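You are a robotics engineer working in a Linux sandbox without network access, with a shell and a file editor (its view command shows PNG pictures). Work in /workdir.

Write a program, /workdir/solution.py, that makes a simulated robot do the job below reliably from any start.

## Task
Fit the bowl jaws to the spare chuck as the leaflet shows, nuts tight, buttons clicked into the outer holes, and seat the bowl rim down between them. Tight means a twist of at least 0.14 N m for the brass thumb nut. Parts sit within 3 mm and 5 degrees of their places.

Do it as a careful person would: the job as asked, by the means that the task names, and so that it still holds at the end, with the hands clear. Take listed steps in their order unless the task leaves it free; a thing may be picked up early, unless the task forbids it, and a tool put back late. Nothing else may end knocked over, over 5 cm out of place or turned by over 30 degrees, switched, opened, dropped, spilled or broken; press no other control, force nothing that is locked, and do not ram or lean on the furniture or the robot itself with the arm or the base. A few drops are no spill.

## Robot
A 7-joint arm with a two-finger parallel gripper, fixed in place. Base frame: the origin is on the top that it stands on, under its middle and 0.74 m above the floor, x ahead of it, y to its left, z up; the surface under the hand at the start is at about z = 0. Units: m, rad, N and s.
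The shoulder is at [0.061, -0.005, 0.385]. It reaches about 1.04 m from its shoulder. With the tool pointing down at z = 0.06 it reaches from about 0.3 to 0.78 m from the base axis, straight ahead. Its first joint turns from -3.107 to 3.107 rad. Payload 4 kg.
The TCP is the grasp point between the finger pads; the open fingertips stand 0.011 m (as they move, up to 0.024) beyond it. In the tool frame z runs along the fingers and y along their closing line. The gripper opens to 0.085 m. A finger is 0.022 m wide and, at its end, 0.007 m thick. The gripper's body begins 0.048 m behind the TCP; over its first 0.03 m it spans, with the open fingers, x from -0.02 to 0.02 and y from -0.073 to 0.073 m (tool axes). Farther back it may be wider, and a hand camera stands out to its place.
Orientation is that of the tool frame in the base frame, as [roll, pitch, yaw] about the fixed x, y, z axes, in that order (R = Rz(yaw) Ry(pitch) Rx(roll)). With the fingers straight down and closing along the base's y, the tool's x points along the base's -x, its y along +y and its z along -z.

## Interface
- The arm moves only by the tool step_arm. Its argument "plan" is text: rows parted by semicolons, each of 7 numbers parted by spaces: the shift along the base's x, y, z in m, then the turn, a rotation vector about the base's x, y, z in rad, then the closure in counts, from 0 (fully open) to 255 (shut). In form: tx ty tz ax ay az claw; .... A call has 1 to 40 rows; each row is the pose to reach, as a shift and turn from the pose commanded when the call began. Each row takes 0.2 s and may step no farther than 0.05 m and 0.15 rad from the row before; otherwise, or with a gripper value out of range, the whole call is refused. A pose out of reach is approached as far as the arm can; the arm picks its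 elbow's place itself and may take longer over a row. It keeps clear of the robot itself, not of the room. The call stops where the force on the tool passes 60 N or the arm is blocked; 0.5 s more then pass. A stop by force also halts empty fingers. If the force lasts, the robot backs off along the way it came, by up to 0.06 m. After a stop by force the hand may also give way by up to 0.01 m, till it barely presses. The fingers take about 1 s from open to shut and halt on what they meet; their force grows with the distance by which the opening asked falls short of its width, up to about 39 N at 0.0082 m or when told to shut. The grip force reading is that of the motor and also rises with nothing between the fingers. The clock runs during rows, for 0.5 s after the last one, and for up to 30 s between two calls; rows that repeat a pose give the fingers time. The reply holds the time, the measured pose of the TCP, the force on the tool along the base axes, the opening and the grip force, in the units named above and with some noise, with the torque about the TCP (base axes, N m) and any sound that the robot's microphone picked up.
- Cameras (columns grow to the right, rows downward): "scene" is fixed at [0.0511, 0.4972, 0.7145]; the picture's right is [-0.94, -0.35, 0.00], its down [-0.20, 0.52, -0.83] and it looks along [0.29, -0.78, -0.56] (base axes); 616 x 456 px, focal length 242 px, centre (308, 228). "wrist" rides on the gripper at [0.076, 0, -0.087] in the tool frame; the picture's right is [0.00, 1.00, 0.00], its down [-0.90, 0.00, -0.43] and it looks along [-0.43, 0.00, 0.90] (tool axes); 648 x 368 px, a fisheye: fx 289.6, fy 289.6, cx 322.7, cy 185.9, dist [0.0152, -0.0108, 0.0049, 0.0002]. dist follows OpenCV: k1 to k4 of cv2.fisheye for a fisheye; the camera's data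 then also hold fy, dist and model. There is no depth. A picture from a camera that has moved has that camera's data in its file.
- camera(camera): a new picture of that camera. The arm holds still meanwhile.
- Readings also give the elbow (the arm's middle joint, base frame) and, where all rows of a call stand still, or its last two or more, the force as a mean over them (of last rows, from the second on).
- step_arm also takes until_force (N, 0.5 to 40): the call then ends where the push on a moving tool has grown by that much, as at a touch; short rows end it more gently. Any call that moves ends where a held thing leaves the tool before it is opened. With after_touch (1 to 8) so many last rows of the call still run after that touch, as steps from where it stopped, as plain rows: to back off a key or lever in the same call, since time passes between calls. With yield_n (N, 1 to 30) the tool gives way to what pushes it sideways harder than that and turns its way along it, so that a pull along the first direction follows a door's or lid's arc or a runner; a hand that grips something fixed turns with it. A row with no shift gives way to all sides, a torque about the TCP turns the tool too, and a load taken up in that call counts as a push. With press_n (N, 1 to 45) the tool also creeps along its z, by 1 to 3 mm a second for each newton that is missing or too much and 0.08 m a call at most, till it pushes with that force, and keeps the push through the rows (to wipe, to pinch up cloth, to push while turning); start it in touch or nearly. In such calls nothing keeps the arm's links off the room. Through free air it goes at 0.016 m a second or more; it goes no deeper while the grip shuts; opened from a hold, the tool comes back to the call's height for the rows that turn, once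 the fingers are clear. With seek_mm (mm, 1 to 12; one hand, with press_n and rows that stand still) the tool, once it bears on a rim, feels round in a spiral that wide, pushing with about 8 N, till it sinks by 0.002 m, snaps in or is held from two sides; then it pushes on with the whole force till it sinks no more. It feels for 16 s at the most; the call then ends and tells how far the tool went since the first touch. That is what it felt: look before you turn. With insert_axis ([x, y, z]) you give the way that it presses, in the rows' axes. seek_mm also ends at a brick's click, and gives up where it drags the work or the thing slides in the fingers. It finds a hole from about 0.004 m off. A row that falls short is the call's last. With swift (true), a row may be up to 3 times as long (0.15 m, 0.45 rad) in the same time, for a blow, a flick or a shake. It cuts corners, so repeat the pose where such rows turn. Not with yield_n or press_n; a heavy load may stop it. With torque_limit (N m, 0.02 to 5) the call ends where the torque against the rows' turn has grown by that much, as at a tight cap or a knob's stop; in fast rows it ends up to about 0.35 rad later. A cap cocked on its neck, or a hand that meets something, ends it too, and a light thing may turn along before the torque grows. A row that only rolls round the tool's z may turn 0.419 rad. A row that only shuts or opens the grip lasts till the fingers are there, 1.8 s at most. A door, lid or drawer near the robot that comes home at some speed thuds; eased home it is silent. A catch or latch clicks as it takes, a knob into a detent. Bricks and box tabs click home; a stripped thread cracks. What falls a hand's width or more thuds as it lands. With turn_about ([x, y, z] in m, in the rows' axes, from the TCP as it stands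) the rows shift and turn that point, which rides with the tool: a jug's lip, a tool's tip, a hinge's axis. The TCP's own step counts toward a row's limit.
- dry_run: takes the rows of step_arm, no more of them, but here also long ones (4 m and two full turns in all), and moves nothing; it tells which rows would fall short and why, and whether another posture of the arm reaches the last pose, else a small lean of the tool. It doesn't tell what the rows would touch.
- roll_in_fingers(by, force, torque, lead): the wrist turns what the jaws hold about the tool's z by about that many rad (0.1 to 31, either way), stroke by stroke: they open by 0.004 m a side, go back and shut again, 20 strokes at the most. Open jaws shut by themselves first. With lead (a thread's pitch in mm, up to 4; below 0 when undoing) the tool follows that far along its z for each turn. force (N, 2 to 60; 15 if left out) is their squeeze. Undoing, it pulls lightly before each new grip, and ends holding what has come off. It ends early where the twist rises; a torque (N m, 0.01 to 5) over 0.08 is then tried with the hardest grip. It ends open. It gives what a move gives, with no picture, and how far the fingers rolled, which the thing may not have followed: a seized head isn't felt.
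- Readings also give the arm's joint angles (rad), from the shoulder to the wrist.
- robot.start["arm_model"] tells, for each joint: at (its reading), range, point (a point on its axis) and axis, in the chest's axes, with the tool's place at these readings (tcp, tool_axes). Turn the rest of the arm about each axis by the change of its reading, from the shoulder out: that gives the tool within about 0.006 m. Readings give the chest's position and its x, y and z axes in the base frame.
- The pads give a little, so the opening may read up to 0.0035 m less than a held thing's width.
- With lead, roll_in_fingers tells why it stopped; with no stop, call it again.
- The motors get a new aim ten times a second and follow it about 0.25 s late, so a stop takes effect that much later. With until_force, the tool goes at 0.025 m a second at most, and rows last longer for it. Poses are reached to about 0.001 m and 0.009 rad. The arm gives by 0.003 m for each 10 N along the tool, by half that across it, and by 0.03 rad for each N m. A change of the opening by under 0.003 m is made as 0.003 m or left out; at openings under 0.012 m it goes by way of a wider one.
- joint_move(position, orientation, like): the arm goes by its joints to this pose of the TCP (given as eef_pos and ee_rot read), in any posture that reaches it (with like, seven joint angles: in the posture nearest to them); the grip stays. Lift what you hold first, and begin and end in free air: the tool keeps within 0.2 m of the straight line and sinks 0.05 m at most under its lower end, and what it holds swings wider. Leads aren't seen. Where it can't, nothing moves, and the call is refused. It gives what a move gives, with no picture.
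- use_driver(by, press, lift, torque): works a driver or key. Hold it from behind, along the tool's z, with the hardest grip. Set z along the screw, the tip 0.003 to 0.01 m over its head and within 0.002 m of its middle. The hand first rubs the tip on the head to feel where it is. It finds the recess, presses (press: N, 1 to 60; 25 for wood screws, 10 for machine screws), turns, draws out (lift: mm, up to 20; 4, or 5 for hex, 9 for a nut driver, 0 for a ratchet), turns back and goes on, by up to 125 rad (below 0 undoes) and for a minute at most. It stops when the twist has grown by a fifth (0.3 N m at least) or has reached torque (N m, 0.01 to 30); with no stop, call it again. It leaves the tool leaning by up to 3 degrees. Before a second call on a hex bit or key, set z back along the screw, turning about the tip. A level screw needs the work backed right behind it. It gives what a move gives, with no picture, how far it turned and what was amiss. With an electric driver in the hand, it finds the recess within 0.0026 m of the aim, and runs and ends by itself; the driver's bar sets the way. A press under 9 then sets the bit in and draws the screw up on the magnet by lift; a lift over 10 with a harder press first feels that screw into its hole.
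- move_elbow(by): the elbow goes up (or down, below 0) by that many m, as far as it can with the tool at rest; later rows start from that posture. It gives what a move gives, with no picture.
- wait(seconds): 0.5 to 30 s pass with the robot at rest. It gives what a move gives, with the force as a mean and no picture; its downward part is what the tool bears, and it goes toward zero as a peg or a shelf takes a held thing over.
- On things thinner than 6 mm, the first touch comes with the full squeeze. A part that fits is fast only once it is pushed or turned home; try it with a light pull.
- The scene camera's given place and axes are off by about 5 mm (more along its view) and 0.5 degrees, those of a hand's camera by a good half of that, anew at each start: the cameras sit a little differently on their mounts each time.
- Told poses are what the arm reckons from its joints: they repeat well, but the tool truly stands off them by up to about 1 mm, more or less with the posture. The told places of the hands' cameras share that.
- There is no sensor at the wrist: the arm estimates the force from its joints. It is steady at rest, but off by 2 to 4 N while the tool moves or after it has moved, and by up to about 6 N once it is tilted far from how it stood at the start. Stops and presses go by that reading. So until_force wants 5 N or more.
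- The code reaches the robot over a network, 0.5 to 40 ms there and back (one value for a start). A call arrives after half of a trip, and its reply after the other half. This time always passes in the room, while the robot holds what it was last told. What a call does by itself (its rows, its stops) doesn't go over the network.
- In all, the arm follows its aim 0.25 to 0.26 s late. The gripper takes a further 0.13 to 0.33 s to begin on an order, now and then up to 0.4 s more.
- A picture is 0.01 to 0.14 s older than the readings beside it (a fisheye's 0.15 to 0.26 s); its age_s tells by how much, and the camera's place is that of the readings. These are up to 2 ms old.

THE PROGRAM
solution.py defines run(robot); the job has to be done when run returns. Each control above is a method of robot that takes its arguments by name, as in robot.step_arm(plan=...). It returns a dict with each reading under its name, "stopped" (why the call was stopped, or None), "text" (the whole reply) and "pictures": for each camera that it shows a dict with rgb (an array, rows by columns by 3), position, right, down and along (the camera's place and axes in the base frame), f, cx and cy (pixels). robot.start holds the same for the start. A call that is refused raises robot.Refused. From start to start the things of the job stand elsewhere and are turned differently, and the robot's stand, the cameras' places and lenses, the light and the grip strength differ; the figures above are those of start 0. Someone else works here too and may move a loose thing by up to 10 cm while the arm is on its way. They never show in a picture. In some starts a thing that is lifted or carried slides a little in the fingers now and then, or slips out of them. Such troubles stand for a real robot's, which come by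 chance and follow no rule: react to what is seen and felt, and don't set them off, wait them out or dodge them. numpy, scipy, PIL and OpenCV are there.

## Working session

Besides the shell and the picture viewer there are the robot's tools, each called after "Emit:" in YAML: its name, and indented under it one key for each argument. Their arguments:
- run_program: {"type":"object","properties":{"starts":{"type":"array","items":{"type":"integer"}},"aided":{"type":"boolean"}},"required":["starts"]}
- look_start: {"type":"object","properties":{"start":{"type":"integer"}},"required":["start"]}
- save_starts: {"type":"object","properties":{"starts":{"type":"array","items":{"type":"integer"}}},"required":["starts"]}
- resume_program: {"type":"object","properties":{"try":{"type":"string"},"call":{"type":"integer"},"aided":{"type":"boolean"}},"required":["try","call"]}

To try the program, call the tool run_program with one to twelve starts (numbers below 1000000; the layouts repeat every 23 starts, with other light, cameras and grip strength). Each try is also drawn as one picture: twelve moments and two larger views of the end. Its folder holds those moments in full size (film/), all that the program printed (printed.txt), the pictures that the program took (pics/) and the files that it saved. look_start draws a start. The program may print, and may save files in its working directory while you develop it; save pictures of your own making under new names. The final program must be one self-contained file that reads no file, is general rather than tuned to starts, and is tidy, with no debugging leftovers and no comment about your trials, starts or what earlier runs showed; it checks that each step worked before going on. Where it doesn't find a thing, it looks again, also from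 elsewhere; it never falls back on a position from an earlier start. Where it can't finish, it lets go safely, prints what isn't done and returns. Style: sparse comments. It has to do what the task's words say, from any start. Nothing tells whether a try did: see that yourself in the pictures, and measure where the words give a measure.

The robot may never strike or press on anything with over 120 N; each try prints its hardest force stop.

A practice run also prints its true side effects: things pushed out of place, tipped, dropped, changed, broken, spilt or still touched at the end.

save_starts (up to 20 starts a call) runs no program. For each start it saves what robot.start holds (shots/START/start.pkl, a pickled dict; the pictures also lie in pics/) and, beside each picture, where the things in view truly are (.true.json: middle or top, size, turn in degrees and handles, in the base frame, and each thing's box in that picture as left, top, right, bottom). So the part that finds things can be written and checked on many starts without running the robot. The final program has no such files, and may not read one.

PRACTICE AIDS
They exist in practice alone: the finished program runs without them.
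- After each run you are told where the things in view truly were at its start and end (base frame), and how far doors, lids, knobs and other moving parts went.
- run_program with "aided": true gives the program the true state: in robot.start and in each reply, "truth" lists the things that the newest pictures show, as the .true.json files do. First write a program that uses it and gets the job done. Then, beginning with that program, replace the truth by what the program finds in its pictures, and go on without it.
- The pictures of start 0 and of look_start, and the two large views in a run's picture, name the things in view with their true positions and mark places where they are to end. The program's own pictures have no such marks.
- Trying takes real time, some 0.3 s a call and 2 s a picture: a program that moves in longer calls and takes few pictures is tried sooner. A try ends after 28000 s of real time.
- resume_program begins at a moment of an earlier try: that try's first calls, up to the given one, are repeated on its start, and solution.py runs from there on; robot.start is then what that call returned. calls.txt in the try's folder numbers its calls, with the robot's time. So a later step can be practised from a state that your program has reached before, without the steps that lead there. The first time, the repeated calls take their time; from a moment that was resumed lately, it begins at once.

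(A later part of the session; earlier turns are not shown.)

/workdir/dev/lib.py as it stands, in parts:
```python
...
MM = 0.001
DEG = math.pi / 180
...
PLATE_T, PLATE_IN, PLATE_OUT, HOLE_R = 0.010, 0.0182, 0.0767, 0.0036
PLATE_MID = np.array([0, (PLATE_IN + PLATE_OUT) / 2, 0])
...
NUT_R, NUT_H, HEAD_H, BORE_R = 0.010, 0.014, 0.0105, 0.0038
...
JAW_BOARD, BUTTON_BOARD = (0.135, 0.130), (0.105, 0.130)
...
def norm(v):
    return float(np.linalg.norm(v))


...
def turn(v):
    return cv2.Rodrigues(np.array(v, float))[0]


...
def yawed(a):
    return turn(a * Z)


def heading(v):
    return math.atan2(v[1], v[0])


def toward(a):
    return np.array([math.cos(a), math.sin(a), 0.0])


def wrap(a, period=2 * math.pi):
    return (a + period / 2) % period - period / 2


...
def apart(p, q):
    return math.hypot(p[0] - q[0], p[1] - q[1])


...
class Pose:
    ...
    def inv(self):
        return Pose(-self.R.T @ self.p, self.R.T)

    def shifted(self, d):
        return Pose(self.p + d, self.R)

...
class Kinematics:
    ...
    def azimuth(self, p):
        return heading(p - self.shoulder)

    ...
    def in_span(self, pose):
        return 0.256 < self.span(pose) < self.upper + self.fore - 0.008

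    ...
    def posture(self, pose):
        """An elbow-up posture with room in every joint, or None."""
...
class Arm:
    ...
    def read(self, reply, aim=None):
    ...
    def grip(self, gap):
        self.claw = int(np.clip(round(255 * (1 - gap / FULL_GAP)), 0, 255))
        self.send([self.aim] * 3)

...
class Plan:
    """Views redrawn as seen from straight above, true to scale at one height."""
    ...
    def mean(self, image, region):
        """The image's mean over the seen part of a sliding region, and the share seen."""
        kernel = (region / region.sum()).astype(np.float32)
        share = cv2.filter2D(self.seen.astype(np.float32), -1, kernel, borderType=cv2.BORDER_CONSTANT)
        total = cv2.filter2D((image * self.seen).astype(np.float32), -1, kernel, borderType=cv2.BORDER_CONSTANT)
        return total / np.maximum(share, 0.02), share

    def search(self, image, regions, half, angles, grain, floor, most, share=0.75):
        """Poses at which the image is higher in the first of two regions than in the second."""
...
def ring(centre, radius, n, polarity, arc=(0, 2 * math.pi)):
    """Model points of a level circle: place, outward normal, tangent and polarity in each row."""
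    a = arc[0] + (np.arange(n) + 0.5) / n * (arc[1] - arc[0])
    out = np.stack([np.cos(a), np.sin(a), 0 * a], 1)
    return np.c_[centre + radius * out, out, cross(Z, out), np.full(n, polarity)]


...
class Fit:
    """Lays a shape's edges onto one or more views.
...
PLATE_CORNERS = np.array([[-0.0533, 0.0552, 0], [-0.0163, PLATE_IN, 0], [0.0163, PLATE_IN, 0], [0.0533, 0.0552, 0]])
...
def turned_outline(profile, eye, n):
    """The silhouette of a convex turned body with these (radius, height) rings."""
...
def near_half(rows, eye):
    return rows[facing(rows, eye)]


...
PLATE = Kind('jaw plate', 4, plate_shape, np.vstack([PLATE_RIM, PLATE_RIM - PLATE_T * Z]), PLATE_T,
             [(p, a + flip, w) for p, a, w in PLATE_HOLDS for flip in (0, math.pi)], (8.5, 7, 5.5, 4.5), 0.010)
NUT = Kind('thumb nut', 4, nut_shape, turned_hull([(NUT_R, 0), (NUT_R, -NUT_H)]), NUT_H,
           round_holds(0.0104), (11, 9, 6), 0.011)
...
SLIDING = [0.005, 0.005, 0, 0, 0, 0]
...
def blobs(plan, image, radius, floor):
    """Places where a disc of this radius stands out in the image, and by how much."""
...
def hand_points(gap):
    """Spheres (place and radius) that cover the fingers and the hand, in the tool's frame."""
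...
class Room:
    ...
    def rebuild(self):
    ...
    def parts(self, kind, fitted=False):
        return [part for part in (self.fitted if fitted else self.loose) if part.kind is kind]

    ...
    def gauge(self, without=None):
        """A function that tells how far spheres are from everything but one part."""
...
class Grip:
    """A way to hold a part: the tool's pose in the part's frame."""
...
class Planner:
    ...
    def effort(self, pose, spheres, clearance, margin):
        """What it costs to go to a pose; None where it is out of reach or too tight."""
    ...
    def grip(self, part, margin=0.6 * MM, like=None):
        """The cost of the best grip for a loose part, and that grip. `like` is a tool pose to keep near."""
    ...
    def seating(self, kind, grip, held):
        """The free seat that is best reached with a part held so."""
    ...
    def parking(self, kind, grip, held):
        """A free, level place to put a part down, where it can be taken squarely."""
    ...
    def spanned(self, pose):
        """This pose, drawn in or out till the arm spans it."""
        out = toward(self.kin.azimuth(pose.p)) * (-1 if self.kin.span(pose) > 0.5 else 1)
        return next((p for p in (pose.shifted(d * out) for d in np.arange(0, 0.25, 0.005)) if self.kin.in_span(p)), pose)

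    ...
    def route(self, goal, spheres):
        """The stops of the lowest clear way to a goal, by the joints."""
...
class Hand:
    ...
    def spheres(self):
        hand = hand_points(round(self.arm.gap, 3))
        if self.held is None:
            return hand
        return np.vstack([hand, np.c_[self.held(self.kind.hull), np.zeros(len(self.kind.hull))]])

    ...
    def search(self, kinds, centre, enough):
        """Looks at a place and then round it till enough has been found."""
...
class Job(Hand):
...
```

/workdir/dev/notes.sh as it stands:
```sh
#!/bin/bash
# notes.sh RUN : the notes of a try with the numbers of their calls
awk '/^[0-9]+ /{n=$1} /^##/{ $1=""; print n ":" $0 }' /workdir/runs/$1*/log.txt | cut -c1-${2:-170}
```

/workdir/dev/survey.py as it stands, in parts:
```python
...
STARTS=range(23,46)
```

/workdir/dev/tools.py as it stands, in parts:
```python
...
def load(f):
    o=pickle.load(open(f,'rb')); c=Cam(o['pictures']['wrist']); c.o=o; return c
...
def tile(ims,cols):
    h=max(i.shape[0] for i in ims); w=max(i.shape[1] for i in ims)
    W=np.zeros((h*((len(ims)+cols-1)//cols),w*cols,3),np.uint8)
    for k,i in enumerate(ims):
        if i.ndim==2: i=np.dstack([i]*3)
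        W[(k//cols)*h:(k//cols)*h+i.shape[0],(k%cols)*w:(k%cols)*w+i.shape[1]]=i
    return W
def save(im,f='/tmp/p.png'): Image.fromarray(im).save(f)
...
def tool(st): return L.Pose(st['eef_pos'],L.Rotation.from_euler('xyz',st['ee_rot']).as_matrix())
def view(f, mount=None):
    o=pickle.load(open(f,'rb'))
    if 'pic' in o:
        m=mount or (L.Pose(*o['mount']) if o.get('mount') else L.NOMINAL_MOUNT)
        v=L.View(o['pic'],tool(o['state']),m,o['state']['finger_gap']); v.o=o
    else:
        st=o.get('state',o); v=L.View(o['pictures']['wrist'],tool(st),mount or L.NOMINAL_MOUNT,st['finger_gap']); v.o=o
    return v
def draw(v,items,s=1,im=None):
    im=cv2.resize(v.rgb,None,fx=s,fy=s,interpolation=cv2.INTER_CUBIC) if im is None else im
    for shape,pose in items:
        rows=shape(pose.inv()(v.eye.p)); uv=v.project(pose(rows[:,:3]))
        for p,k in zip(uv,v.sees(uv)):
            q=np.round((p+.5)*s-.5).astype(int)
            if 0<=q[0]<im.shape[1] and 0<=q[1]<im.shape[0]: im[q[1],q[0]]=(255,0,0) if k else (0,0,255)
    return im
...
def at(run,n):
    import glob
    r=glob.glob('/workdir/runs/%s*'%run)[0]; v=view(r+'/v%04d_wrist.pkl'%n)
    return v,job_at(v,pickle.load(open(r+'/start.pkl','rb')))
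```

View /tmp/p.png

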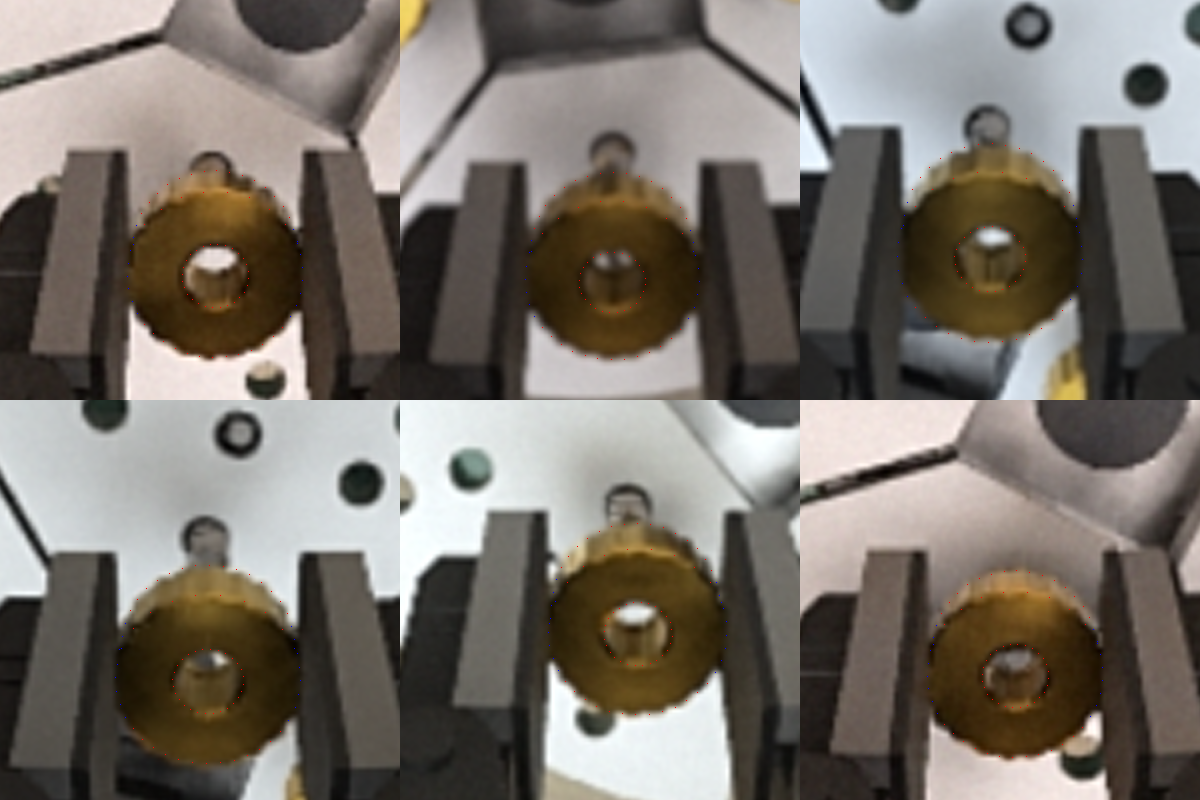

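```bash
cd /workdir/dev; cat > n10.py <<'E'
from tools import *
from lib import *
import glob
held=[];board=[]
for r in sorted(glob.glob('../runs/022_*')):
    first=None
    for f in sorted(glob.glob(r+'/v*_wrist.pkl')):
        o=pickle.load(open(f,'rb')); w=o['world']
        if w['held'] is None: first=None; continue
        if first is None: first=Pose(*w['held'])
        if w['kind']=='thumb nut':
            v=view(f); P=v.tool@first
            t=min((t for t in o['truth'] if 'nut' in t['name']),key=lambda t:norm(np.array(t['centre'])-P([0,0,-.007])))
            held.append((f[-26:-10],v,first,(np.array(t['centre'])-P([0,0,-.007]))@v.tool.R*1000,t['tilt']))
var={'cur':nut_shape,
 'sil':lambda e: turned_outline([(NUT_R,0),(NUT_R,-HEAD_H)],e,60),
 'all0':lambda e: np.vstack([ring(0,BORE_R,20,0),near_half(ring(0,NUT_R,24,0),e),turned_outline([(NUT_R,0),(NUT_R,-HEAD_H)],e,60)]),
 'sil+b0':lambda e: np.vstack([ring(0,BORE_R,20,0),turned_outline([(NUT_R,0),(NUT_R,-HEAD_H)],e,60)])}
T=np.array([h[3] for h in held]); print(len(held),'truth-vs-geometry',T.mean(0),T.std(0)); 
for h in held:
    if np.abs(h[3]).max()>1.5 or h[4]>1: print(h[0],h[3],h[4])
for nm,sh in var.items():
    R=[]
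    for f,v,H,d,_ in held:
        fit=Fit([v],sh,v.tool@H,[0,.001,.004,0,0,0],axes=v.tool.R); R.append([fit.match,((v.tool.inv()@fit.pose).p-H.p)[2]*1000])
    R=np.array(R); print(nm,np.percentile(R[:,0],[0,5,50]).round(2),np.percentile(R[:,1],[0,2,10,50,90,98,100]).round(2))
ims=[]
for s,n in ((47,219),(47,225),(49,362),(49,378)):
    v,j=at('022_start%d'%s,n)
    ims.append(draw(v,[(nut_shape,p.pose) for p in j.room.parts(NUT)],1))
    for p in j.room.parts(NUT):
        if apart(p.middle,v.tool.p)>0.05: continue
        plan=Plan([v],p.middle,0.14,1.2*MM,0.028)
        fit=Fit([v],nut_shape,p.pose,SLIDING)
        print(s,n,p.middle,[(round(float(sc),2),round(apart(pl,p.middle),3)) for pl,sc in blobs(plan,plan.yellow-plan.red,NUT.radius*.95,0.02) if apart(pl,p.middle)<0.02],fit.match,fit.count)
save(tile(ims,2))
E
python3 n10.py
```

```text
118 truth-vs-geometry [ 0.0615 -0.0861  0.1492] [0.4279 0.358  0.3994]
cur [0.32 0.38 0.7 ] [-2.13 -1.96 -0.87 -0.31  0.19  0.68  0.84]
sil [0.47 0.55 0.85] [-2.21 -1.91 -0.9  -0.32  0.18  0.73  1.09]
all0 [0.54 0.6  0.74] [-2.43 -2.39 -0.85 -0.34  0.19  0.58  0.84]
sil+b0 [0.54 0.63 0.79] [-2.39 -2.34 -0.84 -0.32  0.17  0.64  0.84]
47 219 [ 0.6956 -0.1159  0.032 ] [] 0.7469879518072289 83
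47 225 [ 0.7379 -0.158   0.032 ] [(0.14, 0.005)] 0.8554216867469879 83
49 362 [ 0.5887 -0.1433  0.032 ] [(0.81, 0.001)] 0.4457831325301205 83
49 378 [ 0.5897 -0.1415  0.032 ] [(0.66, 0.003)] 0.46987951807228917 83
```

View /tmp/p.png

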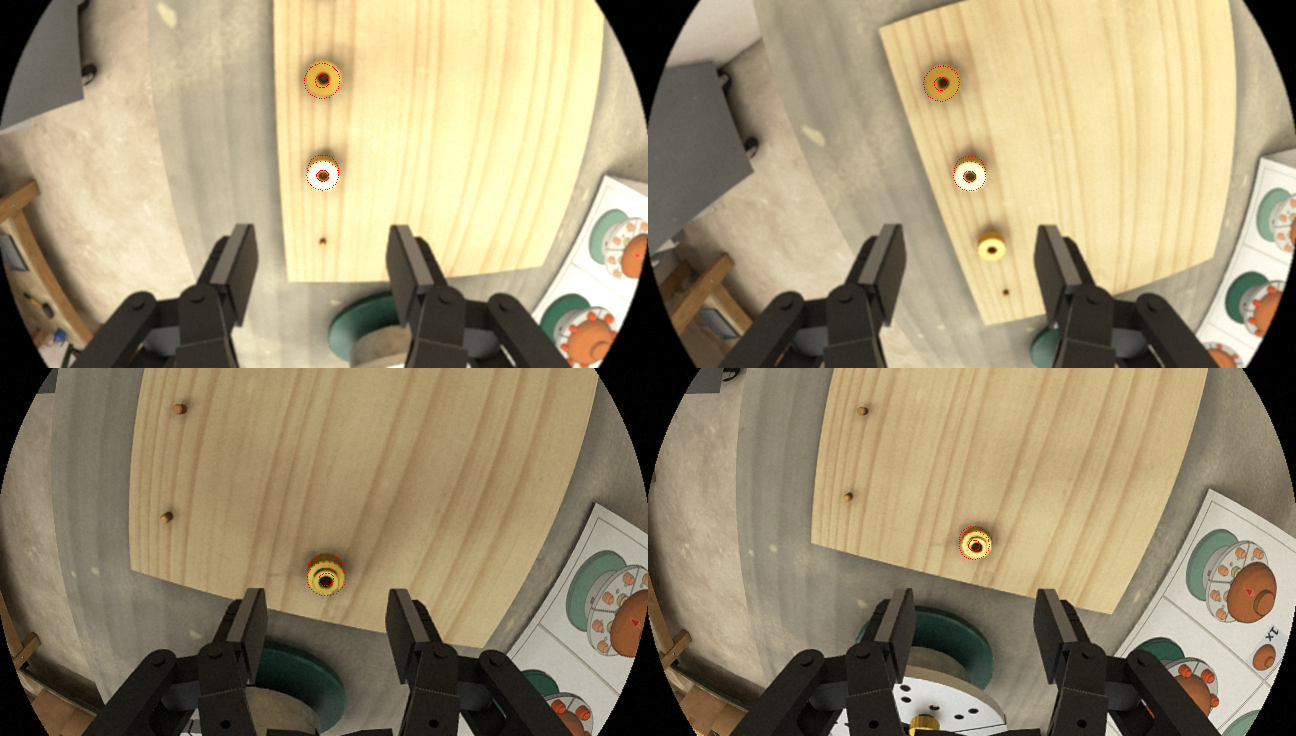

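```bash
cd /workdir/dev; cat > lg.sh <<'E'
#!/bin/bash
# lg.sh RUN FROM TO : short log lines
awk -v a=$2 -v b=$3 '/^[0-9]+ /{n=$1} n>=a && n<=b' /workdir/runs/$1*/log.txt | sed -E "s/joint angles[^|]*//g; s/grip_force[^|]*//; s/mean force[^|]*//; s/moment[^|]*//; s/time_s[^|]*//; s/'like.*//; s/'orientation.*//; s/contact_force/F/; s/eef_pos/p/; s/finger_gap/g/; s/; the commanded pose.*//; s/0\.00000/0/g; s/(\.[0-9]{4})[0-9]+/\1/g; s/\| *//g" | awk '/^ +->/{printf "%s\n",$0; next} /^[0-9]+ camera|^##/{print; next} {printf "%s",$0}' | grep -v -E '^[0-9]+ wait' | sed -E 's/ +/ /g' | cut -c1-${4:-230}
E
chmod +x lg.sh; ./lg.sh 022_start49 70 76; ./lg.sh 022_start49 233 240; ./lg.sh 022_start50 132 136; ./lg.sh 022_start53 112 116;  ./lg.sh 022_start54 41 45; ./lg.sh 022_start54 119 125; python3 - <<'E'
import pickle,glob
for s,n,nm in ((49,75,'plate'),(49,239,'nut'),(50,135,'plate'),(53,115,'plate'),(54,44,'plate'),(54,124,'plate')):
    fs=sorted(glob.glob('../runs/022_start%d/v*_wrist.pkl'%s)); a=[f for f in fs if int(f[-14:-10])<n][-1]; b=[f for f in fs if int(f[-14:-10])>n][:3]
    A=[t for t in pickle.load(open(a,'rb'))['truth'] if nm in t['name']]
    seen=[t['centre'] for t in A]
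    for f in b:
        for t in pickle.load(open(f,'rb'))['truth']:
            if nm in t['name'] and all(max(abs(x-y) for x,y in zip(c,t['centre']))>0.002 for c in seen): print(s,f[-14:-10],t['centre'],t['yaw'],t['tilt']); seen.append(t['centre'])
E
```

```text
71 camera wrist
## feel 1.00 172 [-0.2926 0.5232 -0.0513] [-0.0216 -0.1556 0.1433] 0.0589
72 step_arm {'rows': (5, ' -0.0000 0 0.0120 0 0 0 255')} -> p: [0.549, -0.2244, 0.0511] ee_rot: [-3.14, -0.005, -0.789] F: [-0.7, -2.3, -2.1] g: 0.0589 
73 step_arm {'rows': (5, ' 0 0 0.0250 0 0 0 255')} -> p: [0.549, -0.2247, 0.0761] ee_rot: [-3.14, -0.005, -0.789] F: [-0.2, -1.3, -1.1] g: 0.0589 
74 joint_move {'position': [0.549, -0.2247, 0.1], -> p: [0.5487, -0.2247, 0.0997] ee_rot: [-3.14, -0.005, -0.789] F: [-0.3, -2.6, -0.7] g: 0.0589 
75 joint_move {'position': [0.5193, -0.0700, 0.1497], -> p: [0.5484, -0.2064, 0.1063] ee_rot: [3.141, -0.007, -0.646] F: [-0.8, -0.6, -1.4] g: 0.0301 stopped: the held thing left the tool
## Setback: the jaw plate slipped out of the fingers.
76 step_arm {'rows': (3, ' 0 0 0 0 0 0 135')} -> p: [0.5486, -0.2071, 0.1061] ee_rot: [3.142, -0.005, -0.646] F: [-1.9, -0.2, -0.5] g: 0.04 
233 step_arm {'until_force': 8, 'rows': (4, ' 0 0 -0.0160 0 0 0 160')} -> p: [0.7241, -0.126, 0.0454] ee_rot: [-3.142, 0.0, -0.525] F: [-0.1, -1.7, 1.7] g: 0.0317 
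234 step_arm {'rows': (3, ' 0 0 0 0 0 0 255')} -> p: [0.7242, -0.126, 0.0454] ee_rot: [-3.142, 0.0, -0.525] F: [-0.3, -1.7, 1.8] g: 0.0203 
236 camera wrist
## feel 0.58 59 [ 0. 0.3726 -0.1961] [-0. -0. -0.] 0.0203
237 step_arm {'rows': (5, ' 0 0 0.0120 0 0 0 255')} -> p: [0.7241, -0.1257, 0.0571] ee_rot: [-3.142, 0.0, -0.527] F: [-1.6, -0.6, -4.6] g: 0.0203 
238 step_arm {'rows': (5, ' 0 0 0.0250 0 0 0 255')} -> p: [0.7239, -0.1258, 0.0824] ee_rot: [-3.142, 0.0, -0.527] F: [-0.8, -0.3, -0.1] g: 0.0203 
239 joint_move {'position': [0.5224, -0.0121, 0.1564], -> p: [0.5949, -0.0381, 0.1388] ee_rot: [3.138, -0.007, -0.148] F: [-0.6, -2.4, 0.2] g: 0.0 heard: thud stopped: the held thing left the tool
## Setback: the thumb nut slipped out of the fingers.
240 step_arm {'rows': (3, ' 0 0 0 0 0 0 165')} -> p: [0.5953, -0.0397, 0.138] ee_rot: [3.138, -0.007, -0.15] F: [-0.9, -0.5, -0.2] g: 0.0301 
133 camera wrist
## feel 1.00 173 [ 0.2159 0.2373 -0.3858] [0.2212 0.0895 0.0208] 0.0589
134 step_arm {'rows': (6, ' 0 0 0.0120 0 0 0 255')} -> p: [0.7512, -0.2855, 0.0512] ee_rot: [-3.138, -0.086, -0.789] F: [1.0, -0.1, -1.6] g: 0.0589 
135 step_arm {'rows': (5, ' 0 0 0.0250 0 0 0 255')} -> p: [0.7515, -0.2857, 0.0767] ee_rot: [-3.138, -0.086, -0.789] F: [-1.1, -0.2, -0.3] g: 0.046 stopped in row 5: the held thing left the tool
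## Setback: the jaw plate slipped out of the fingers.
136 step_arm {'rows': (3, ' 0 0 0 0 0 0 87')} -> p: [0.7515, -0.2857, 0.0767] ee_rot: [-3.138, -0.086, -0.789] F: [-1.2, -0.2, -0.3] g: 0.0559 
112 camera wrist
## feel 1.00 176 [-0.4459 -0.0338 0.332 ] [-0.0868 0.1678 -0.0162] 0.0589
113 step_arm {'rows': (6, ' 0 0 0.0120 0 0 0 255')} -> p: [0.7429, -0.2926, 0.0514] ee_rot: [-3.141, -0.084, -0.917] F: [0.6, -1.4, -3.8] g: 0.0589 
114 step_arm {'rows': (5, ' 0 0 0.0250 0 0 0 255')} -> p: [0.7431, -0.2928, 0.0767] ee_rot: [-3.141, -0.084, -0.917] F: [0.9, -2.1, -1.6] g: 0.0589 
115 joint_move {'position': [0.7431, -0.2928, 0.1], -> p: [0.7433, -0.293, 0.1003] ee_rot: [-3.141, -0.084, -0.917] F: [-0.4, 1.4, 0.3] g: 0.0291 stopped: the held thing left the tool
## Setback: the jaw plate slipped out of the fingers.
116 step_arm {'rows': (3, ' 0 0 0 0 0 0 138')} -> p: [0.7433, -0.293, 0.1003] ee_rot: [-3.141, -0.084, -0.917] F: [-0.4, 1.5, 0.4] g: 0.0397 
41 camera wrist
## feel 0.99 171 [-0.2283 0.5192 0.2907] [-0.2285 0.0299 -0.0133] 0.0589
42 step_arm {'rows': (6, ' 0 0 0.0120 0 0 0 255')} -> p: [0.5037, -0.3754, 0.0506] ee_rot: [-3.142, -0.002, -0.426] F: [0.0, -0.9, -0.9] g: 0.0589 
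43 step_arm {'rows': (5, ' 0 0 0.0250 0 0 0 255')} -> p: [0.5037, -0.3753, 0.0756] ee_rot: [-3.142, -0.002, -0.426] F: [1.6, 0.1, -0.9] g: 0.0589 
44 joint_move {'position': [0.5037, -0.3753, 0.13], -> p: [0.5045, -0.3762, 0.1307] ee_rot: [3.14, -0.007, -0.426] F: [-0.6, -1.3, 1.0] g: 0.0262 stopped: the held thing left the tool
## Setback: the jaw plate slipped out of the fingers.
45 step_arm {'rows': (3, ' 0 0 0 0 0 0 146')} -> p: [0.5049, -0.3765, 0.1306] ee_rot: [3.14, -0.009, -0.426] F: [-0.8, -1.8, 1.1] g: 0.0368 
120 camera wrist
## feel 1.00 171 [-0.0734 -0.2979 0.1733] [-0.1636 0.0793 -0.009 ] 0.0589
121 step_arm {'rows': (5, ' 0 0 0.0120 0 0 0 255')} -> p: [0.5052, -0.3779, 0.0511] ee_rot: [3.141, -0.002, -0.424] F: [0.6, -0.3, -0.1] g: 0.0589 
122 step_arm {'rows': (5, ' 0 0 0.0250 0 0 0 255')} -> p: [0.5052, -0.3779, 0.076] ee_rot: [3.14, -0.003, -0.424] F: [0.1, 0.6, 0.5] g: 0.0483 stopped in row 5: the held thing left the tool
## Setback: a move was stopped: stopped in row 5: the held thing left the tool
123 step_arm {'rows': (5, ' 0 0 0.0400 0 0 0 255')} -> p: [0.5057, -0.3784, 0.1162] ee_rot: [3.14, -0.003, -0.424] F: [0.4, -0.3, 0.4] g: 0.0 
124 joint_move {'position': [0.5057, -0.3784, 0.13], -> p: [0.5055, -0.3782, 0.13] ee_rot: [3.141, -0.002, -0.424] F: [0.5, -0.3, 0.3] g: 0.0 
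## Setback: the jaw plate slipped out of the fingers.
125 step_arm {'rows': (3, ' 0 0 0 0 0 0 165')} -> p: [0.5056, -0.3783, 0.13] ee_rot: [3.141, -0.002, -0.424] F: [0.7, -0.2, 0.2] g: 0.0301 
49 0081 [0.549, -0.216, 0.023] 139.0 0
49 0245 [0.588, -0.142, 0.025] -59.0 180
50 0141 [0.753, -0.284, 0.023] 134.0 0
53 0121 [0.746, -0.293, 0.023] 128.0 0
54 0050 [0.506, -0.378, 0.023] -24.0 0
```

```bash
cd /workdir/dev; ./notes.sh 022_start52 120 | grep -E 'confirm|lower'; for s in 51 55; do ./notes.sh 022_start$s 120 | awk -F: '$1>112' | grep -v -E 'sight|offer'; done;  ./lg.sh 022_start51 145 150; ./lg.sh 022_start55 129 132; ./lg.sh 022_start55 170 175; cat > n11.py <<'E'
from tools import *
from lib import *
import glob
ims=[]
for s,n in ((52,145),(51,144),(51,199),(55,126)):
    ids=[int(f[-14:-10]) for f in sorted(glob.glob('../runs/022_start%d/v*_wrist.pkl'%s))]; n=max(i for i in ids if i<=n)
    v,j=at('022_start%d'%s,n)
    ims.append(draw(v,[(plate_shape,p.pose) for p in j.room.parts(PLATE)],1))
save(tile(ims,2))
E
python3 n11.py
```

```text
51: lower 0.01 [-1.6 0.6 2.6]
55: confirm 0.94 200 [-0.1542 -0.1359 -0.1204] 0.3729
81: lower -0.006 [-2.2 1.5 0. ]
85: confirm 0.93 201 [-0.2616 -0.447 0.1862] 0.3281
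110: lower 0.3282 [-0.2 2.1 -0.6]
114: confirm 0.94 202 [-0.4052 -0.0555 -0.1789] 0.1011
141: lower 0.3298 [-0.9 -0.5 -0.1]
145: confirm 0.70 210 [-0.1266 -0.6533 0.2976] 5.1015
120: feel 1.00 171 [ 0.6544 -0.9012 -0.1623] [-0.0916 -0.0047 0.1747] 0.0588
126: feel 0.99 171 [0.0696 0.0118 0.1728] [-0.0385 -0.2323 0.0259] 0.0588
131: feel 0.98 171 [ 0.1302 0.0037 -0.1923] [0.0863 0.1427 0.0204] 0.0588
133: lower 0.3535 [-0.4 0.4 1. ]
137: confirm 0.96 202 [0.2884 0.1109 0.246 ] 0.5251
145: located jaw plate 0.9808 [-0.0191 -0.0628 -0.1867] [ 0.1789 -0.0778 0.0255] 28.0135 28.3957
145: grip 0.0703 45.0 3.5958
150: Setback: the fingers did not take the jaw plate.
163: grip 0.0703 25.0 2.6727
167: Setback: the fingers did not take the jaw plate.
180: grip 0.0703 15.0 2.3236
184: Setback: the fingers did not take the jaw plate.
197: grip 0.0585 20.0 0.6981
203: feel 0.99 203 [ 0.3412 -0.4251 -0.1518] [ 0.1308 -0.6378 0.1204] 0.0588
205: Not done: a move was refused: it found no way there; nothing moved.
113: feel 0.99 183 [-0.0357 0.0034 0.0739] [-0.1593 -0.0732 -0.027 ] 0.0588
115: lower -0.9505 [ 0.5 -0.5 1. ]
119: confirm 0.97 210 [ 0.0828 -0.3731 -0.6461] 0.0709
128: located jaw plate 0.9722 [-0.0371 0.0375 -0.0472] [ 0.7558 -0.4613 0.024 ] 23.5588 23.8451
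128: grip 0.0703 50.0 3.5453
132: Setback: the fingers did not take the jaw plate.
145: located jaw plate 0.9722 [-0.0072 0.0386 0.0978] [ 0.7786 -0.4722 0.0185] 16.5994 16.7179
145: grip 0.0703 45.0 3.3708
149: Setback: the fingers did not take the jaw plate.
162: located jaw plate 1.0 [ 0.0379 -0.3345 -1.2199] [ 0.7743 -0.499 0.0088] 0.7733 0.0
162: grip 0.0585 50.0 2.9703
170: feel 1.00 197 [ 0.0915 -0.3061 0.1582] [0.142 0.1067 0.0321] 0.0588
173: Not done: a move was refused: it found no way there; nothing moved.
145 camera wrist
## located jaw plate 0.9808 [-0.0191 -0.0628 -0.1867] [ 0.1789 -0.0778 0.0255] 28.0135 28.3957
## grip 0.0703 45.0 3.5958
146 step_arm {'rows': (3, ' 0 0 0 0 0 0 14')} -> p: [0.1758, -0.0609, 0.0634] ee_rot: [-2.529, -0.646, -2.953] F: [-1.0, 1.6, 1.3] g: 0.0804 
147 step_arm {'rows': (4, ' 0.0035 -0.0040 -0.0112 -0.0137 -0.0048 -0.0029 14')} -> p: [0.1792, -0.0649, 0.0518] ee_rot: [-2.519, -0.644, -2.96] F: [-1.5, 0.7, 2.4] g: 0.0804 
148 step_arm {'until_force': 8, 'rows': (4, ' 0.0046 -0.0059 -0.0141 0 0 0 14')} -> p: [0.1836, -0.0708, 0.0387] ee_rot: [-2.519, -0.644, -2.96] F: [-1.1, 1.9, 2.1] g: 0.0804 
149 step_arm {'rows': (2, ' 0.0001 0.0002 -0.0004 0 0 0 14')} -> p: [0.1844, -0.0705, 0.0377] ee_rot: [-2.519, -0.642, -2.96] F: [-1.0, 1.2, 1.6] g: 0.0804 
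150 step_arm {'rows': (3, ' 0 0 0 0 0 0 255')} -> p: [0.184, -0.0706, 0.0379] ee_rot: [-2.517, -0.644, -2.967] F: [0.0, 1.5, 1.9] g: 0.0484 stopped in row 1: the held thing left the tool
## Setback: the fingers did not take the jaw plate.
129 step_arm {'rows': (3, ' 0 0 0 0 0 0 14')} -> p: [0.7578, -0.4693, 0.0646] ee_rot: [-3.073, -0.482, -0.658] F: [1.1, -1.0, -0.3] g: 0.0803 
130 step_arm {'rows': (4, ' -0.0035 0.0033 -0.0128 0.0118 0.0087 -0.0003 14')} -> p: [0.754, -0.4661, 0.0516] ee_rot: [-3.07, -0.467, -0.66] F: [2.9, -2.2, 0.1] g: 0.0803 
131 step_arm {'until_force': 8, 'rows': (4, ' -0.0045 0.0045 -0.0146 0 0 0 14')} -> p: [0.7497, -0.461, 0.0372] ee_rot: [-3.07, -0.469, -0.66] F: [2.2, -1.3, 0.9] g: 0.0803 
132 step_arm {'rows': (3, ' 0 0 0 0 0 0 255')} -> p: [0.7534, -0.466, 0.0504] ee_rot: [-3.072, -0.485, -0.662] F: [1.1, -1.5, -0.2] g: 0.0 stopped in row 1: the held thing left the tool
## Setback: the fingers did not take the jaw plate.
170 camera wrist
## feel 1.00 197 [ 0.0915 -0.3061 0.1582] [0.142 0.1067 0.0321] 0.0588
171 step_arm {'rows': (5, ' -0.0001 0.0000 0.0120 0 0 0 255')} -> p: [0.7715, -0.4911, 0.0343] ee_rot: [-3.123, -0.88, -1.352] F: [2.0, -3.2, -0.8] g: 0.0588 
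172 step_arm {'rows': (5, ' 0 0 0.0250 0 0 0 255')} -> p: [0.7719, -0.4903, 0.0596] ee_rot: [-3.123, -0.88, -1.352] F: [2.2, -1.6, -1.2] g: 0.0588 
173 joint_move {'position': [0.7719, -0.4903, 0.16], -> p: [0.772, -0.4909, 0.1605] ee_rot: [-3.123, -0.88, -1.352] F: [2.7, -1.2, -1.9] g: 0.0588 
## Not done: a move was refused: it found no way there; nothing moved.
```

View /tmp/p.png

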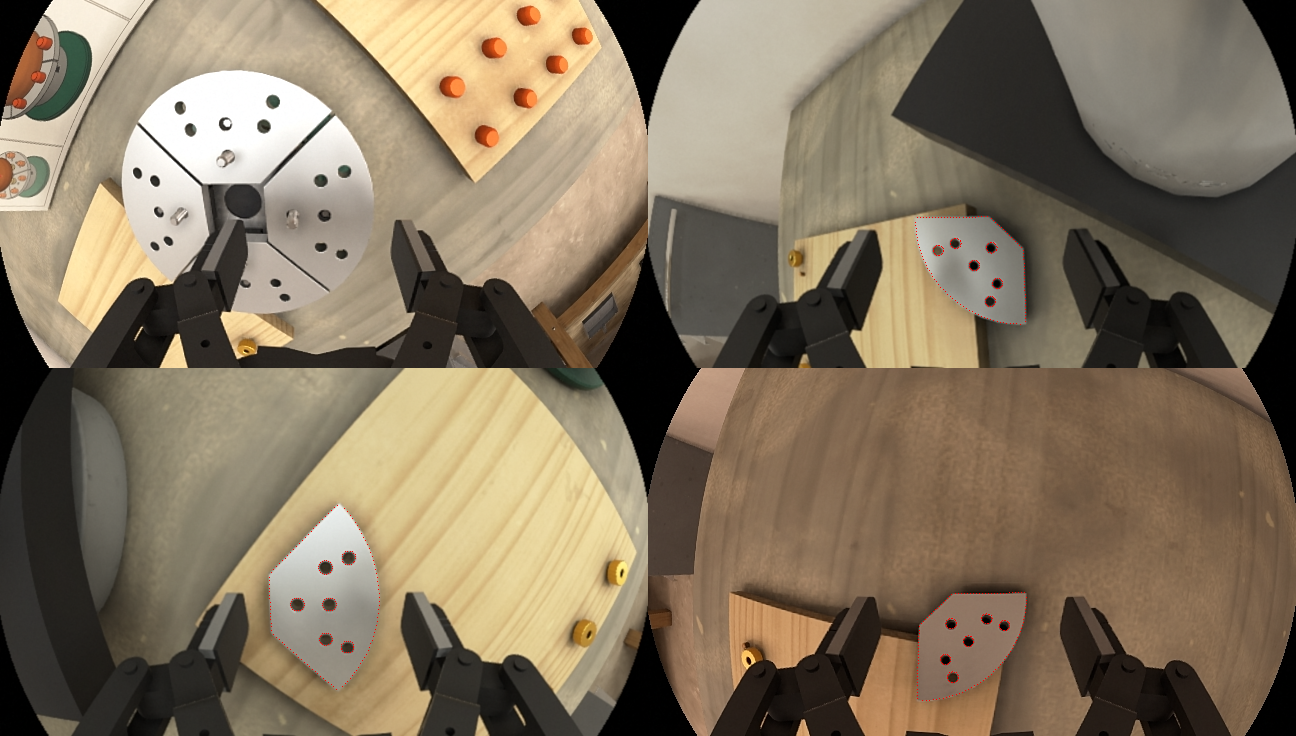

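```bash
cd /workdir/dev; cat survey.py; python3 - <<'E'
import pickle
r=pickle.load(open('rooms.pkl','rb')); k=list(r)[0]; print(type(r),k,r[k] if not isinstance(r[k],dict) else r[k].keys())
p=pickle.load(open('plates.pkl','rb')); k=list(p)[0]; print(type(p),k,p[k])
E
cat s2.py | head -40
```

```text
from tools import *
def rundir(s): return glob.glob('/workdir/runs/01[67]_start%d'%s)[0]
def things(s): return json.load(open(rundir(s)+'/things.json'))
def views(s):
    fs=sorted(glob.glob(rundir(s)+'/v*.pkl')); m=L.Pose(*pickle.load(open(fs[-1],'rb'))['mount'])
    return [view(f,m) for f in fs]
STARTS=range(23,46)
<class 'dict'> 23 [(array([ 0.49914946, -0.06449294,  0.        ]), array([[ 0.6486323 , -0.76110192,  0.        ],
       [ 0.76110192,  0.6486323 ,  0.        ],
       [ 0.        ,  0.        ,  1.        ]])), (array([ 0.68767114, -0.25137409,  0.        ]), array([[ 0.70794336,  0.70626922,  0.        ],
       [-0.70626922,  0.70794336,  0.        ],
       [ 0.        ,  0.        ,  1.        ]])), (array([0.3295291, 0.0806526, 0.       ]), array([[-0.65852889, -0.75255545,  0.        ],
       [ 0.75255545, -0.65852889,  0.        ],
       [ 0.        ,  0.        ,  1.        ]])), (array([ 0.3805129 , -0.20868778,  0.        ]), array([[-0.68641842, -0.72720682,  0.        ],
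       [ 0.72720682, -0.68641842,  0.        ],
       [ 0.        ,  0.        ,  1.        ]]))]
<class 'dict'> 23 [(array([ 0.78370462, -0.25197934,  0.0251191 ]), array([[-0.70686121, -0.70698461,  0.02280344],
       [ 0.70734878, -0.70659156,  0.01964884],
       [ 0.00222129,  0.03001899,  0.99954686]]), 0), (array([ 0.66027158, -0.1396804 ,  0.02837655]), array([[-5.82726470e-01, -8.12668218e-01, -4.78432773e-04],
       [ 8.12574616e-01, -5.82650210e-01, -1.55314550e-02],
       [ 1.23431609e-02, -9.43935226e-03,  9.99879265e-01]]), 0), (array([ 0.72894656, -0.45991839,  0.00685916]), array([[ 0.93471545, -0.06680488,  0.3490618 ],
       [ 0.1934242 ,  0.91959467, -0.34195428],
       [-0.29815116,  0.38714694,  0.87248102]]), 29), (array([ 0.61758062, -0.22642647,  0.02776792]), array([[-7.10747065e-01, -7.03426621e-01, -5.44046333e-03],
       [ 7.03412568e-01, -7.10767603e-01,  4.49144345e-03],
       [-7.02630597e-03, -6.34610033e-04,  9.99975114e-01]]), 0)]
from survey import *
from lib import *
D=pickle.load(open('plates.pkl','rb'))
kin=Kinematics(pickle.load(open('../shots/0/start.pkl','rb')))
for s in STARTS:
    for p,R,tilt in D[s]:
        P=Pose(p,R); m=P(PLATE_MID); az=kin.azimuth(m); loc=yawed(az).T
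        ok=[]
        for a in range(-55,56,5):
            t=P(PLATE_MID-0.005*Z); z=R@turn(a*DEG*Y)@(-Z)
            pose=Pose(t-z*0.016,np.c_[cross(R[:,1],z),R[:,1],z])
            if kin.in_span(pose): ok.append(a)
        low=P(np.vstack([PLATE_CORNERS,[0,PLATE_OUT,0]])-PLATE_T*Z)[:,2]*1000
        best=min(ok,key=abs) if ok else None
        if best!=0 or tilt>2:
            print(s%23,'r %.2f'%apart(m,kin.shoulder),'tilt',tilt,'n(rad,tan)',(loc@R[:,2])[:2].round(2),'y hd %d'%(wrap(heading(R[:,1])-az)/DEG),'low',low.round(0),'lean',best, 'tool tilt %d'%(math.acos((R@turn(best*DEG*Y))[2,2])/DEG) if ok else '')
```

```bash
cd /workdir/dev; cat > s3.py <<'E'
from survey import *
from lib import *
import lib
D=pickle.load(open('plates.pkl','rb')); RM=pickle.load(open('rooms.pkl','rb'))
class R: start=pickle.load(open('../shots/0/start.pkl','rb'))
def world(s):
    j=Job(R); r=j.room; c,jb,bb,lf=[Pose(*x) for x in RM[s]]
    r.chuck,r.leaflet,r.boards=c,lf,{JAW_BOARD:jb,BUTTON_BOARD:bb}; r.rebuild(); return j
if __name__=='__main__':
  for s in STARTS:
    j=world(s); kin=j.arm.kin; cl=j.room.gauge()
    for p,Rm,tilt in D[s]:
        P=Pose(p,Rm); m=P(PLATE_MID); az=kin.azimuth(m); loc=yawed(az).T
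        def best(yaws,rolls):
            out=[]
            for yw,rl,flip,lean,depth in itertools.product(yaws,rolls,(0,math.pi),range(-30,66,5),(8.5,7,5.5,4.5)):
                g=Grip(PLATE,(PLATE_MID,flip+yw*DEG,0.0585+abs(yw)*0.00035),lean*DEG,depth*MM)
                T=Pose(PLATE_MID-depth*MM*Z)@Pose((0,0,0),turn(rl*DEG*toward(flip+yw*DEG)))@Pose(depth*MM*Z-PLATE_MID)@g.tool
                pose=P@T
                if depth-30*abs(rl)*DEG<3.5 or not kin.in_span(pose) or not kin.in_span(pose.shifted(0.02*P.R[:,2])): continue
                out.append((abs(yw)*.1+abs(rl)*.3+g.cost,yw,rl,lean,depth,pose,g))
            for o in sorted(out,key=lambda o:o[0]):
                if j.planner.effort(o[5],np.vstack([hand_points(o[6].opening),hand_points(o[6].width)]),cl,0.6*MM) is not None: return o[1:5]
        if best([0],[0]): continue
        print(s%23,'r %.2f'%apart(m,kin.shoulder),'tilt',tilt,'n(rad,tan)',(loc@Rm[:,2])[:2].round(2),'y hd %d'%(wrap(heading(Rm[:,1])-az)/DEG),'low',(P(np.vstack([PLATE_CORNERS,[0,PLATE_OUT,0]])-PLATE_T*Z)[:,2]*1000).round(0),
           'yaw:',best(range(-40,41,5),[0]),'roll:',best([0],range(-9,10,3)),'both',best(range(-20,21,10),range(-6,7,3)))
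E
time python3 s3.py
```

```text
0 r 0.79 tilt 29 n(rad,tan) [ 0.48 -0.1 ] y hd 126 low [35. 10.  0.  4. 28.] yaw: (-5, 0, 55, 8.5) roll: (0, -6, 55, 8.5) both (-10, 0, 50, 8.5)
5 r 0.14 tilt 29 n(rad,tan) [-0.45  0.16] y hd 25 low [ 2.  0. 10. 35. 26.] yaw: None roll: None both None
9 r 0.84 tilt 23 n(rad,tan) [ 0.39 -0.07] y hd -134 low [ 0.  3. 14. 35. 22.] yaw: (10, 0, 60, 8.5) roll: None both (10, 0, 60, 8.5)
15 r 0.78 tilt 30 n(rad,tan) [ 0.38 -0.35] y hd -55 low [ 7. 29. 32. 17.  1.] yaw: (-25, 0, 40, 7) roll: None both (-20, -6, 40, 8.5)
17 r 0.80 tilt 37 n(rad,tan) [ 0.57 -0.2 ] y hd -24 low [12. 35. 37. 16.  1.] yaw: (-35, 0, 65, 7) roll: None both None
20 r 0.82 tilt 21 n(rad,tan) [ 0.33 -0.15] y hd 160 low [12. -0.  1. 15. 21.] yaw: (-30, 0, 60, 5.5) roll: None both None
22 r 0.77 tilt 34 n(rad,tan) [ 0.29 -0.48] y hd -73 low [ 7. 31. 35. 19.  1.] yaw: (-25, 0, 35, 7) roll: None both (-20, -3, 35, 8.5)
real	0m6.216s
user	0m6.326s
sys	0m0.050s
```

```bash
cd /workdir/dev; cat > n12.py <<'E'
from tools import *
from lib import *
import re
for s,n,last in ((51,203,205),(55,170,173)):
    v,j=at('022_start%d'%s,n)
    L_=open(glob.glob('../runs/022_start%d'%s)[0]+'/log.txt').read().split('\n')
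    i=[k for k,l in enumerate(L_) if l.startswith('%d '%last)][0]; t=L_[i+1]
    g=lambda k: eval(re.search(k+r': (\[[^\]]*\])',t).group(1))
    st=dict(v.o['state']); st.update({'eef_pos':g('eef_pos'),'ee_rot':g('ee_rot'),'joint angles':g('joint angles')}); j.arm.read(st)
    if j.grip.square and j.planner.seating(PLATE,j.grip,j.held): place=j.planner.seating(PLATE,j.grip,j.held); print('seat'); goal=(place@j.held.inv()).shifted(0.049*Z)
    else: place=j.planner.parking(PLATE,j.grip,j.held); goal=j.planner.spanned((place@j.held.inv()).shifted(0.03*Z))
    print(s,j.arm.q,j.arm.pose.p)
    for p in j.planner.route(goal,j.spheres()): print('  ',p.p,j.arm.kin.posture(p))
print(j.arm.kin.low,j.arm.kin.high)
E
python3 n12.py
```

```text
seat
51 [-0.838  0.791  0.197  2.473 -1.23   0.41  -2.683] [ 0.2289 -0.115   0.0785]
   [ 0.2289 -0.115   0.16  ] [-0.9867  0.4806  0.      2.444  -0.5168  0.5223  2.8265]
   [0.527 0.112 0.16 ] [ 0.0942  0.8668  0.      1.4197 -0.2374  1.1426  2.5971]
   [0.527  0.112  0.1524] [ 0.0942  0.8788  0.      1.4233 -0.2391  1.1274  2.6012]
55 [-0.37   1.36   0.033  0.585  0.934  0.855 -1.494] [ 0.772  -0.4909  0.1605]
   [ 0.6664 -0.335   0.13  ] [-0.2628  1.0147  0.      1.6397 -1.2525 -0.6046  0.618 ]
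   [ 0.6664 -0.335   0.0723] [-0.2629  1.1388  0.      1.6028 -1.1389 -0.6366  0.4785]
[-3.0543 -2.1991 -3.0543  0.0349 -3.0543 -2.042  -3.0543] [3.0543 2.1991 3.0543 2.5307 3.0543 2.042  3.0543]
```

```bash
cd /workdir/dev; python3 - <<'E'
import re,glob
import numpy as np
for r in sorted(glob.glob('../runs/022_*')):
    n=0
    for l in open(r+'/log.txt'):
        if l[0].isdigit(): n=l.split()[0]
        if l.startswith('## feel'):
            a,b=[np.array(x.split(),float) for x in re.findall(r'\[([^\]]*)\]',l)]
            if np.abs(a).max()>1.4 or np.abs(b).max()>1.5: print(r[-2:],n,l[8:].strip())
        if l.startswith('## seek'): print(r[-2:],n,l[3:20].strip(),end='; ')
E
./lg.sh 022_start54 798 806 200 | cut -c1-200; ./lg.sh 022_start56 473 478 200;  ./notes.sh 022_start56 | grep -B3 -A3 'not where' | cut -c1-110
```

```text
53 167 0.94 179 [-1.1136  0.1817  5.839 ] [ 0.4931 -1.7957 -0.829 ] 0.0584
53 351 0.55 64 [-0.     -0.0119 -1.9555] [ 0. -0.  0.] 0.0208
54 806 seek 6.5619 stopp; 56 466 0.90 41 [ 0.     -0.1886 -1.6284] [-0. -0.  0.] 0.016
56 478 seek 8.2346 stopp; 56 488 seek 6.534 None; 57 115 1.00 172 [ 0.6993  0.0699 -2.0712] [-0.1412  0.0705  0.0565] 0.0588
798 joint_move {'position': [0.4649, -0.2463, 0.1559], -> p: [0.4654, -0.2464, 0.1563] ee_rot: [3.14, -0.258, -0.522] F: [0.5, 0.0, -0.5] g: 0.016 
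800 camera wrist
## feel 0.91 47 [ 0. -0.0555 -0.9118] [ 0. -0. -0.] 0.016
## sight 1.00 136 [-0.4117 0.1721]
## offer [ -0.5626 0.0694 -22.1003]
801 step_arm {'rows': (5, ' -0.0004 0.0001 -0.0220 -0 -0 -0 255')} -> p: [0.4643, -0.2461, 0.1341] ee_rot: [3.14, -0.257, -0.522] F: [0.9, -1.1, 0.9] g: 0.016 
803 camera wrist
## feel 0.94 48 [ 0. -0.0294 -0.889 ] [ 0. -0. -0.] 0.016
## sight 1.00 100 [0.1751 0.1715]
## offer [ 0.3125 0.1408 -0.2003]
804 step_arm {'rows': (3, ' 0.0001 0.0001 0 0 0 0 255')} -> p: [0.4644, -0.2461, 0.1342] ee_rot: [3.14, -0.258, -0.522] F: [0.9, -1.2, 0.6] g: 0.016 
805 step_arm {'until_force': 6, 'rows': (17, ' 0 0 -0.0162 0 0 0 255')} -> p: [0.465, -0.2464, 0.1289] ee_rot: [3.14, -0.258, -0.522] F: [1.2, -0.8, 1.7] g: 0.016 stopped in row 10: the force on the t
## lower 8.897 [ 1.2 -0.8 1.7]
806 step_arm {'press_n': 9, 'seek_mm': 3, 'insert_axis': [0, 0, -1], 'rows': (3, ' 0 0 0 0 0 0 255')} -> p: [0.4619, -0.2425, 0.1265] ee_rot: [3.105, -0.288, -0.585] F: [0.8, 0.1, 1.3] g: 0.0157 the t
## seek 6.5619 stopped in row 3: it sank and bears again, or is held from two sides
473 step_arm {'rows': (5, ' 0.0000 0.0000 -0.0220 0 -0 -0 255')} -> p: [0.4356, -0.0156, 0.131] ee_rot: [3.14, 0.0, 0.004] F: [-0.8, 0.8, -1.8] g: 0.016 
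475 camera wrist
## feel 0.95 42 [-0. -0.029 -0.0497] [-0. -0. 0.] 0.016
## sight 0.98 358 [-0.2238 -0.0122]
## offer [-0.1084 0.0913 -0.1281]
476 step_arm {'rows': (3, ' -0.0002 -0.0000 0 0 0 -0 255')} -> p: [0.4356, -0.0156, 0.1311] ee_rot: [3.14, 0.0, 0.004] F: [-0.8, 0.8, -1.8] g: 0.016 
477 step_arm {'until_force': 6, 'rows': (17, ' 0 0 -0.0161 0 0 0 255')} -> p: [0.4364, -0.0154, 0.1252] ee_rot: [3.14, 0.0, 0.004] F: [-0.2, -0.6, -0.4] g: 0.016 stopped in row 12: the force on the to
## lower 8.2281 [-0.2 -0.6 -0.4]
478 step_arm {'press_n': 9, 'seek_mm': 3, 'insert_axis': [0, 0, -1], 'rows': (3, ' 0 0 0 0 0 0 255')} -> p: [0.4376, -0.0158, 0.1252] ee_rot: [-3.131, -0.007, 0.025] F: [0.1, -0.1, 1.5] g: 0.016 the t
## seek 8.2346 stopped in row 3: it sank and bears again, or is held from two sides
## Setback: the button does not go onto its seat.
82: lower -0.0249 [-0.1 0.6 4. ]
86: confirm 0.97 198 [ 0.5919 -0.0548 0.4005] 0.2766
86: sight 0.72 338 [-0.2229 -0.0911]
95: Setback: a jaw plate is not where it was.
104: grip 0.0585 0.0 0.0
110: feel 1.00 168 [ 0.351 -0.2265 0.0228] [-0.0719 -0.0635 0.06 ] 0.0588
116: feel 0.95 168 [-0.0178 0.016 0.0622] [ 0.1905 -0.159 -0.0301] 0.0588
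--
371: roll True 0.035
377: sight 1.00 329 [-0.16 0.2094]
377: inspect thumb nut 0.81 83 [0.0036 0.0405 0.6063] 0.0
386: Setback: a button is not where it was.
395: located button 0.9054 [ 0.0018 -0.1471 0. ] [0.3867 0.1685 0.034 ] 0.0 0.0
395: grip 0.016 0.0 0.0
401: feel 0.95 42 [ 0. -0.2244 0.6138] [-0. 0. -0.] 0.016
--
704: pushed 2.5999 3 [-1.4 0.5 18.8]
709: sight 0.97 316 [0.1248 0.2318]
709: inspect button 0.96 75 [-0.1567 0.1374 -0.0463] 0.7826
718: Setback: a button is not where it was.
727: located button 0.973 [-0.0139 -0.1275 0. ] [0.3145 0.2375 0.034 ] 0.0 0.0
727: grip 0.016 0.0 0.0
733: feel 0.93 42 [-0. -0.2819 -0.2522] [-0. 0. 0.] 0.016
```

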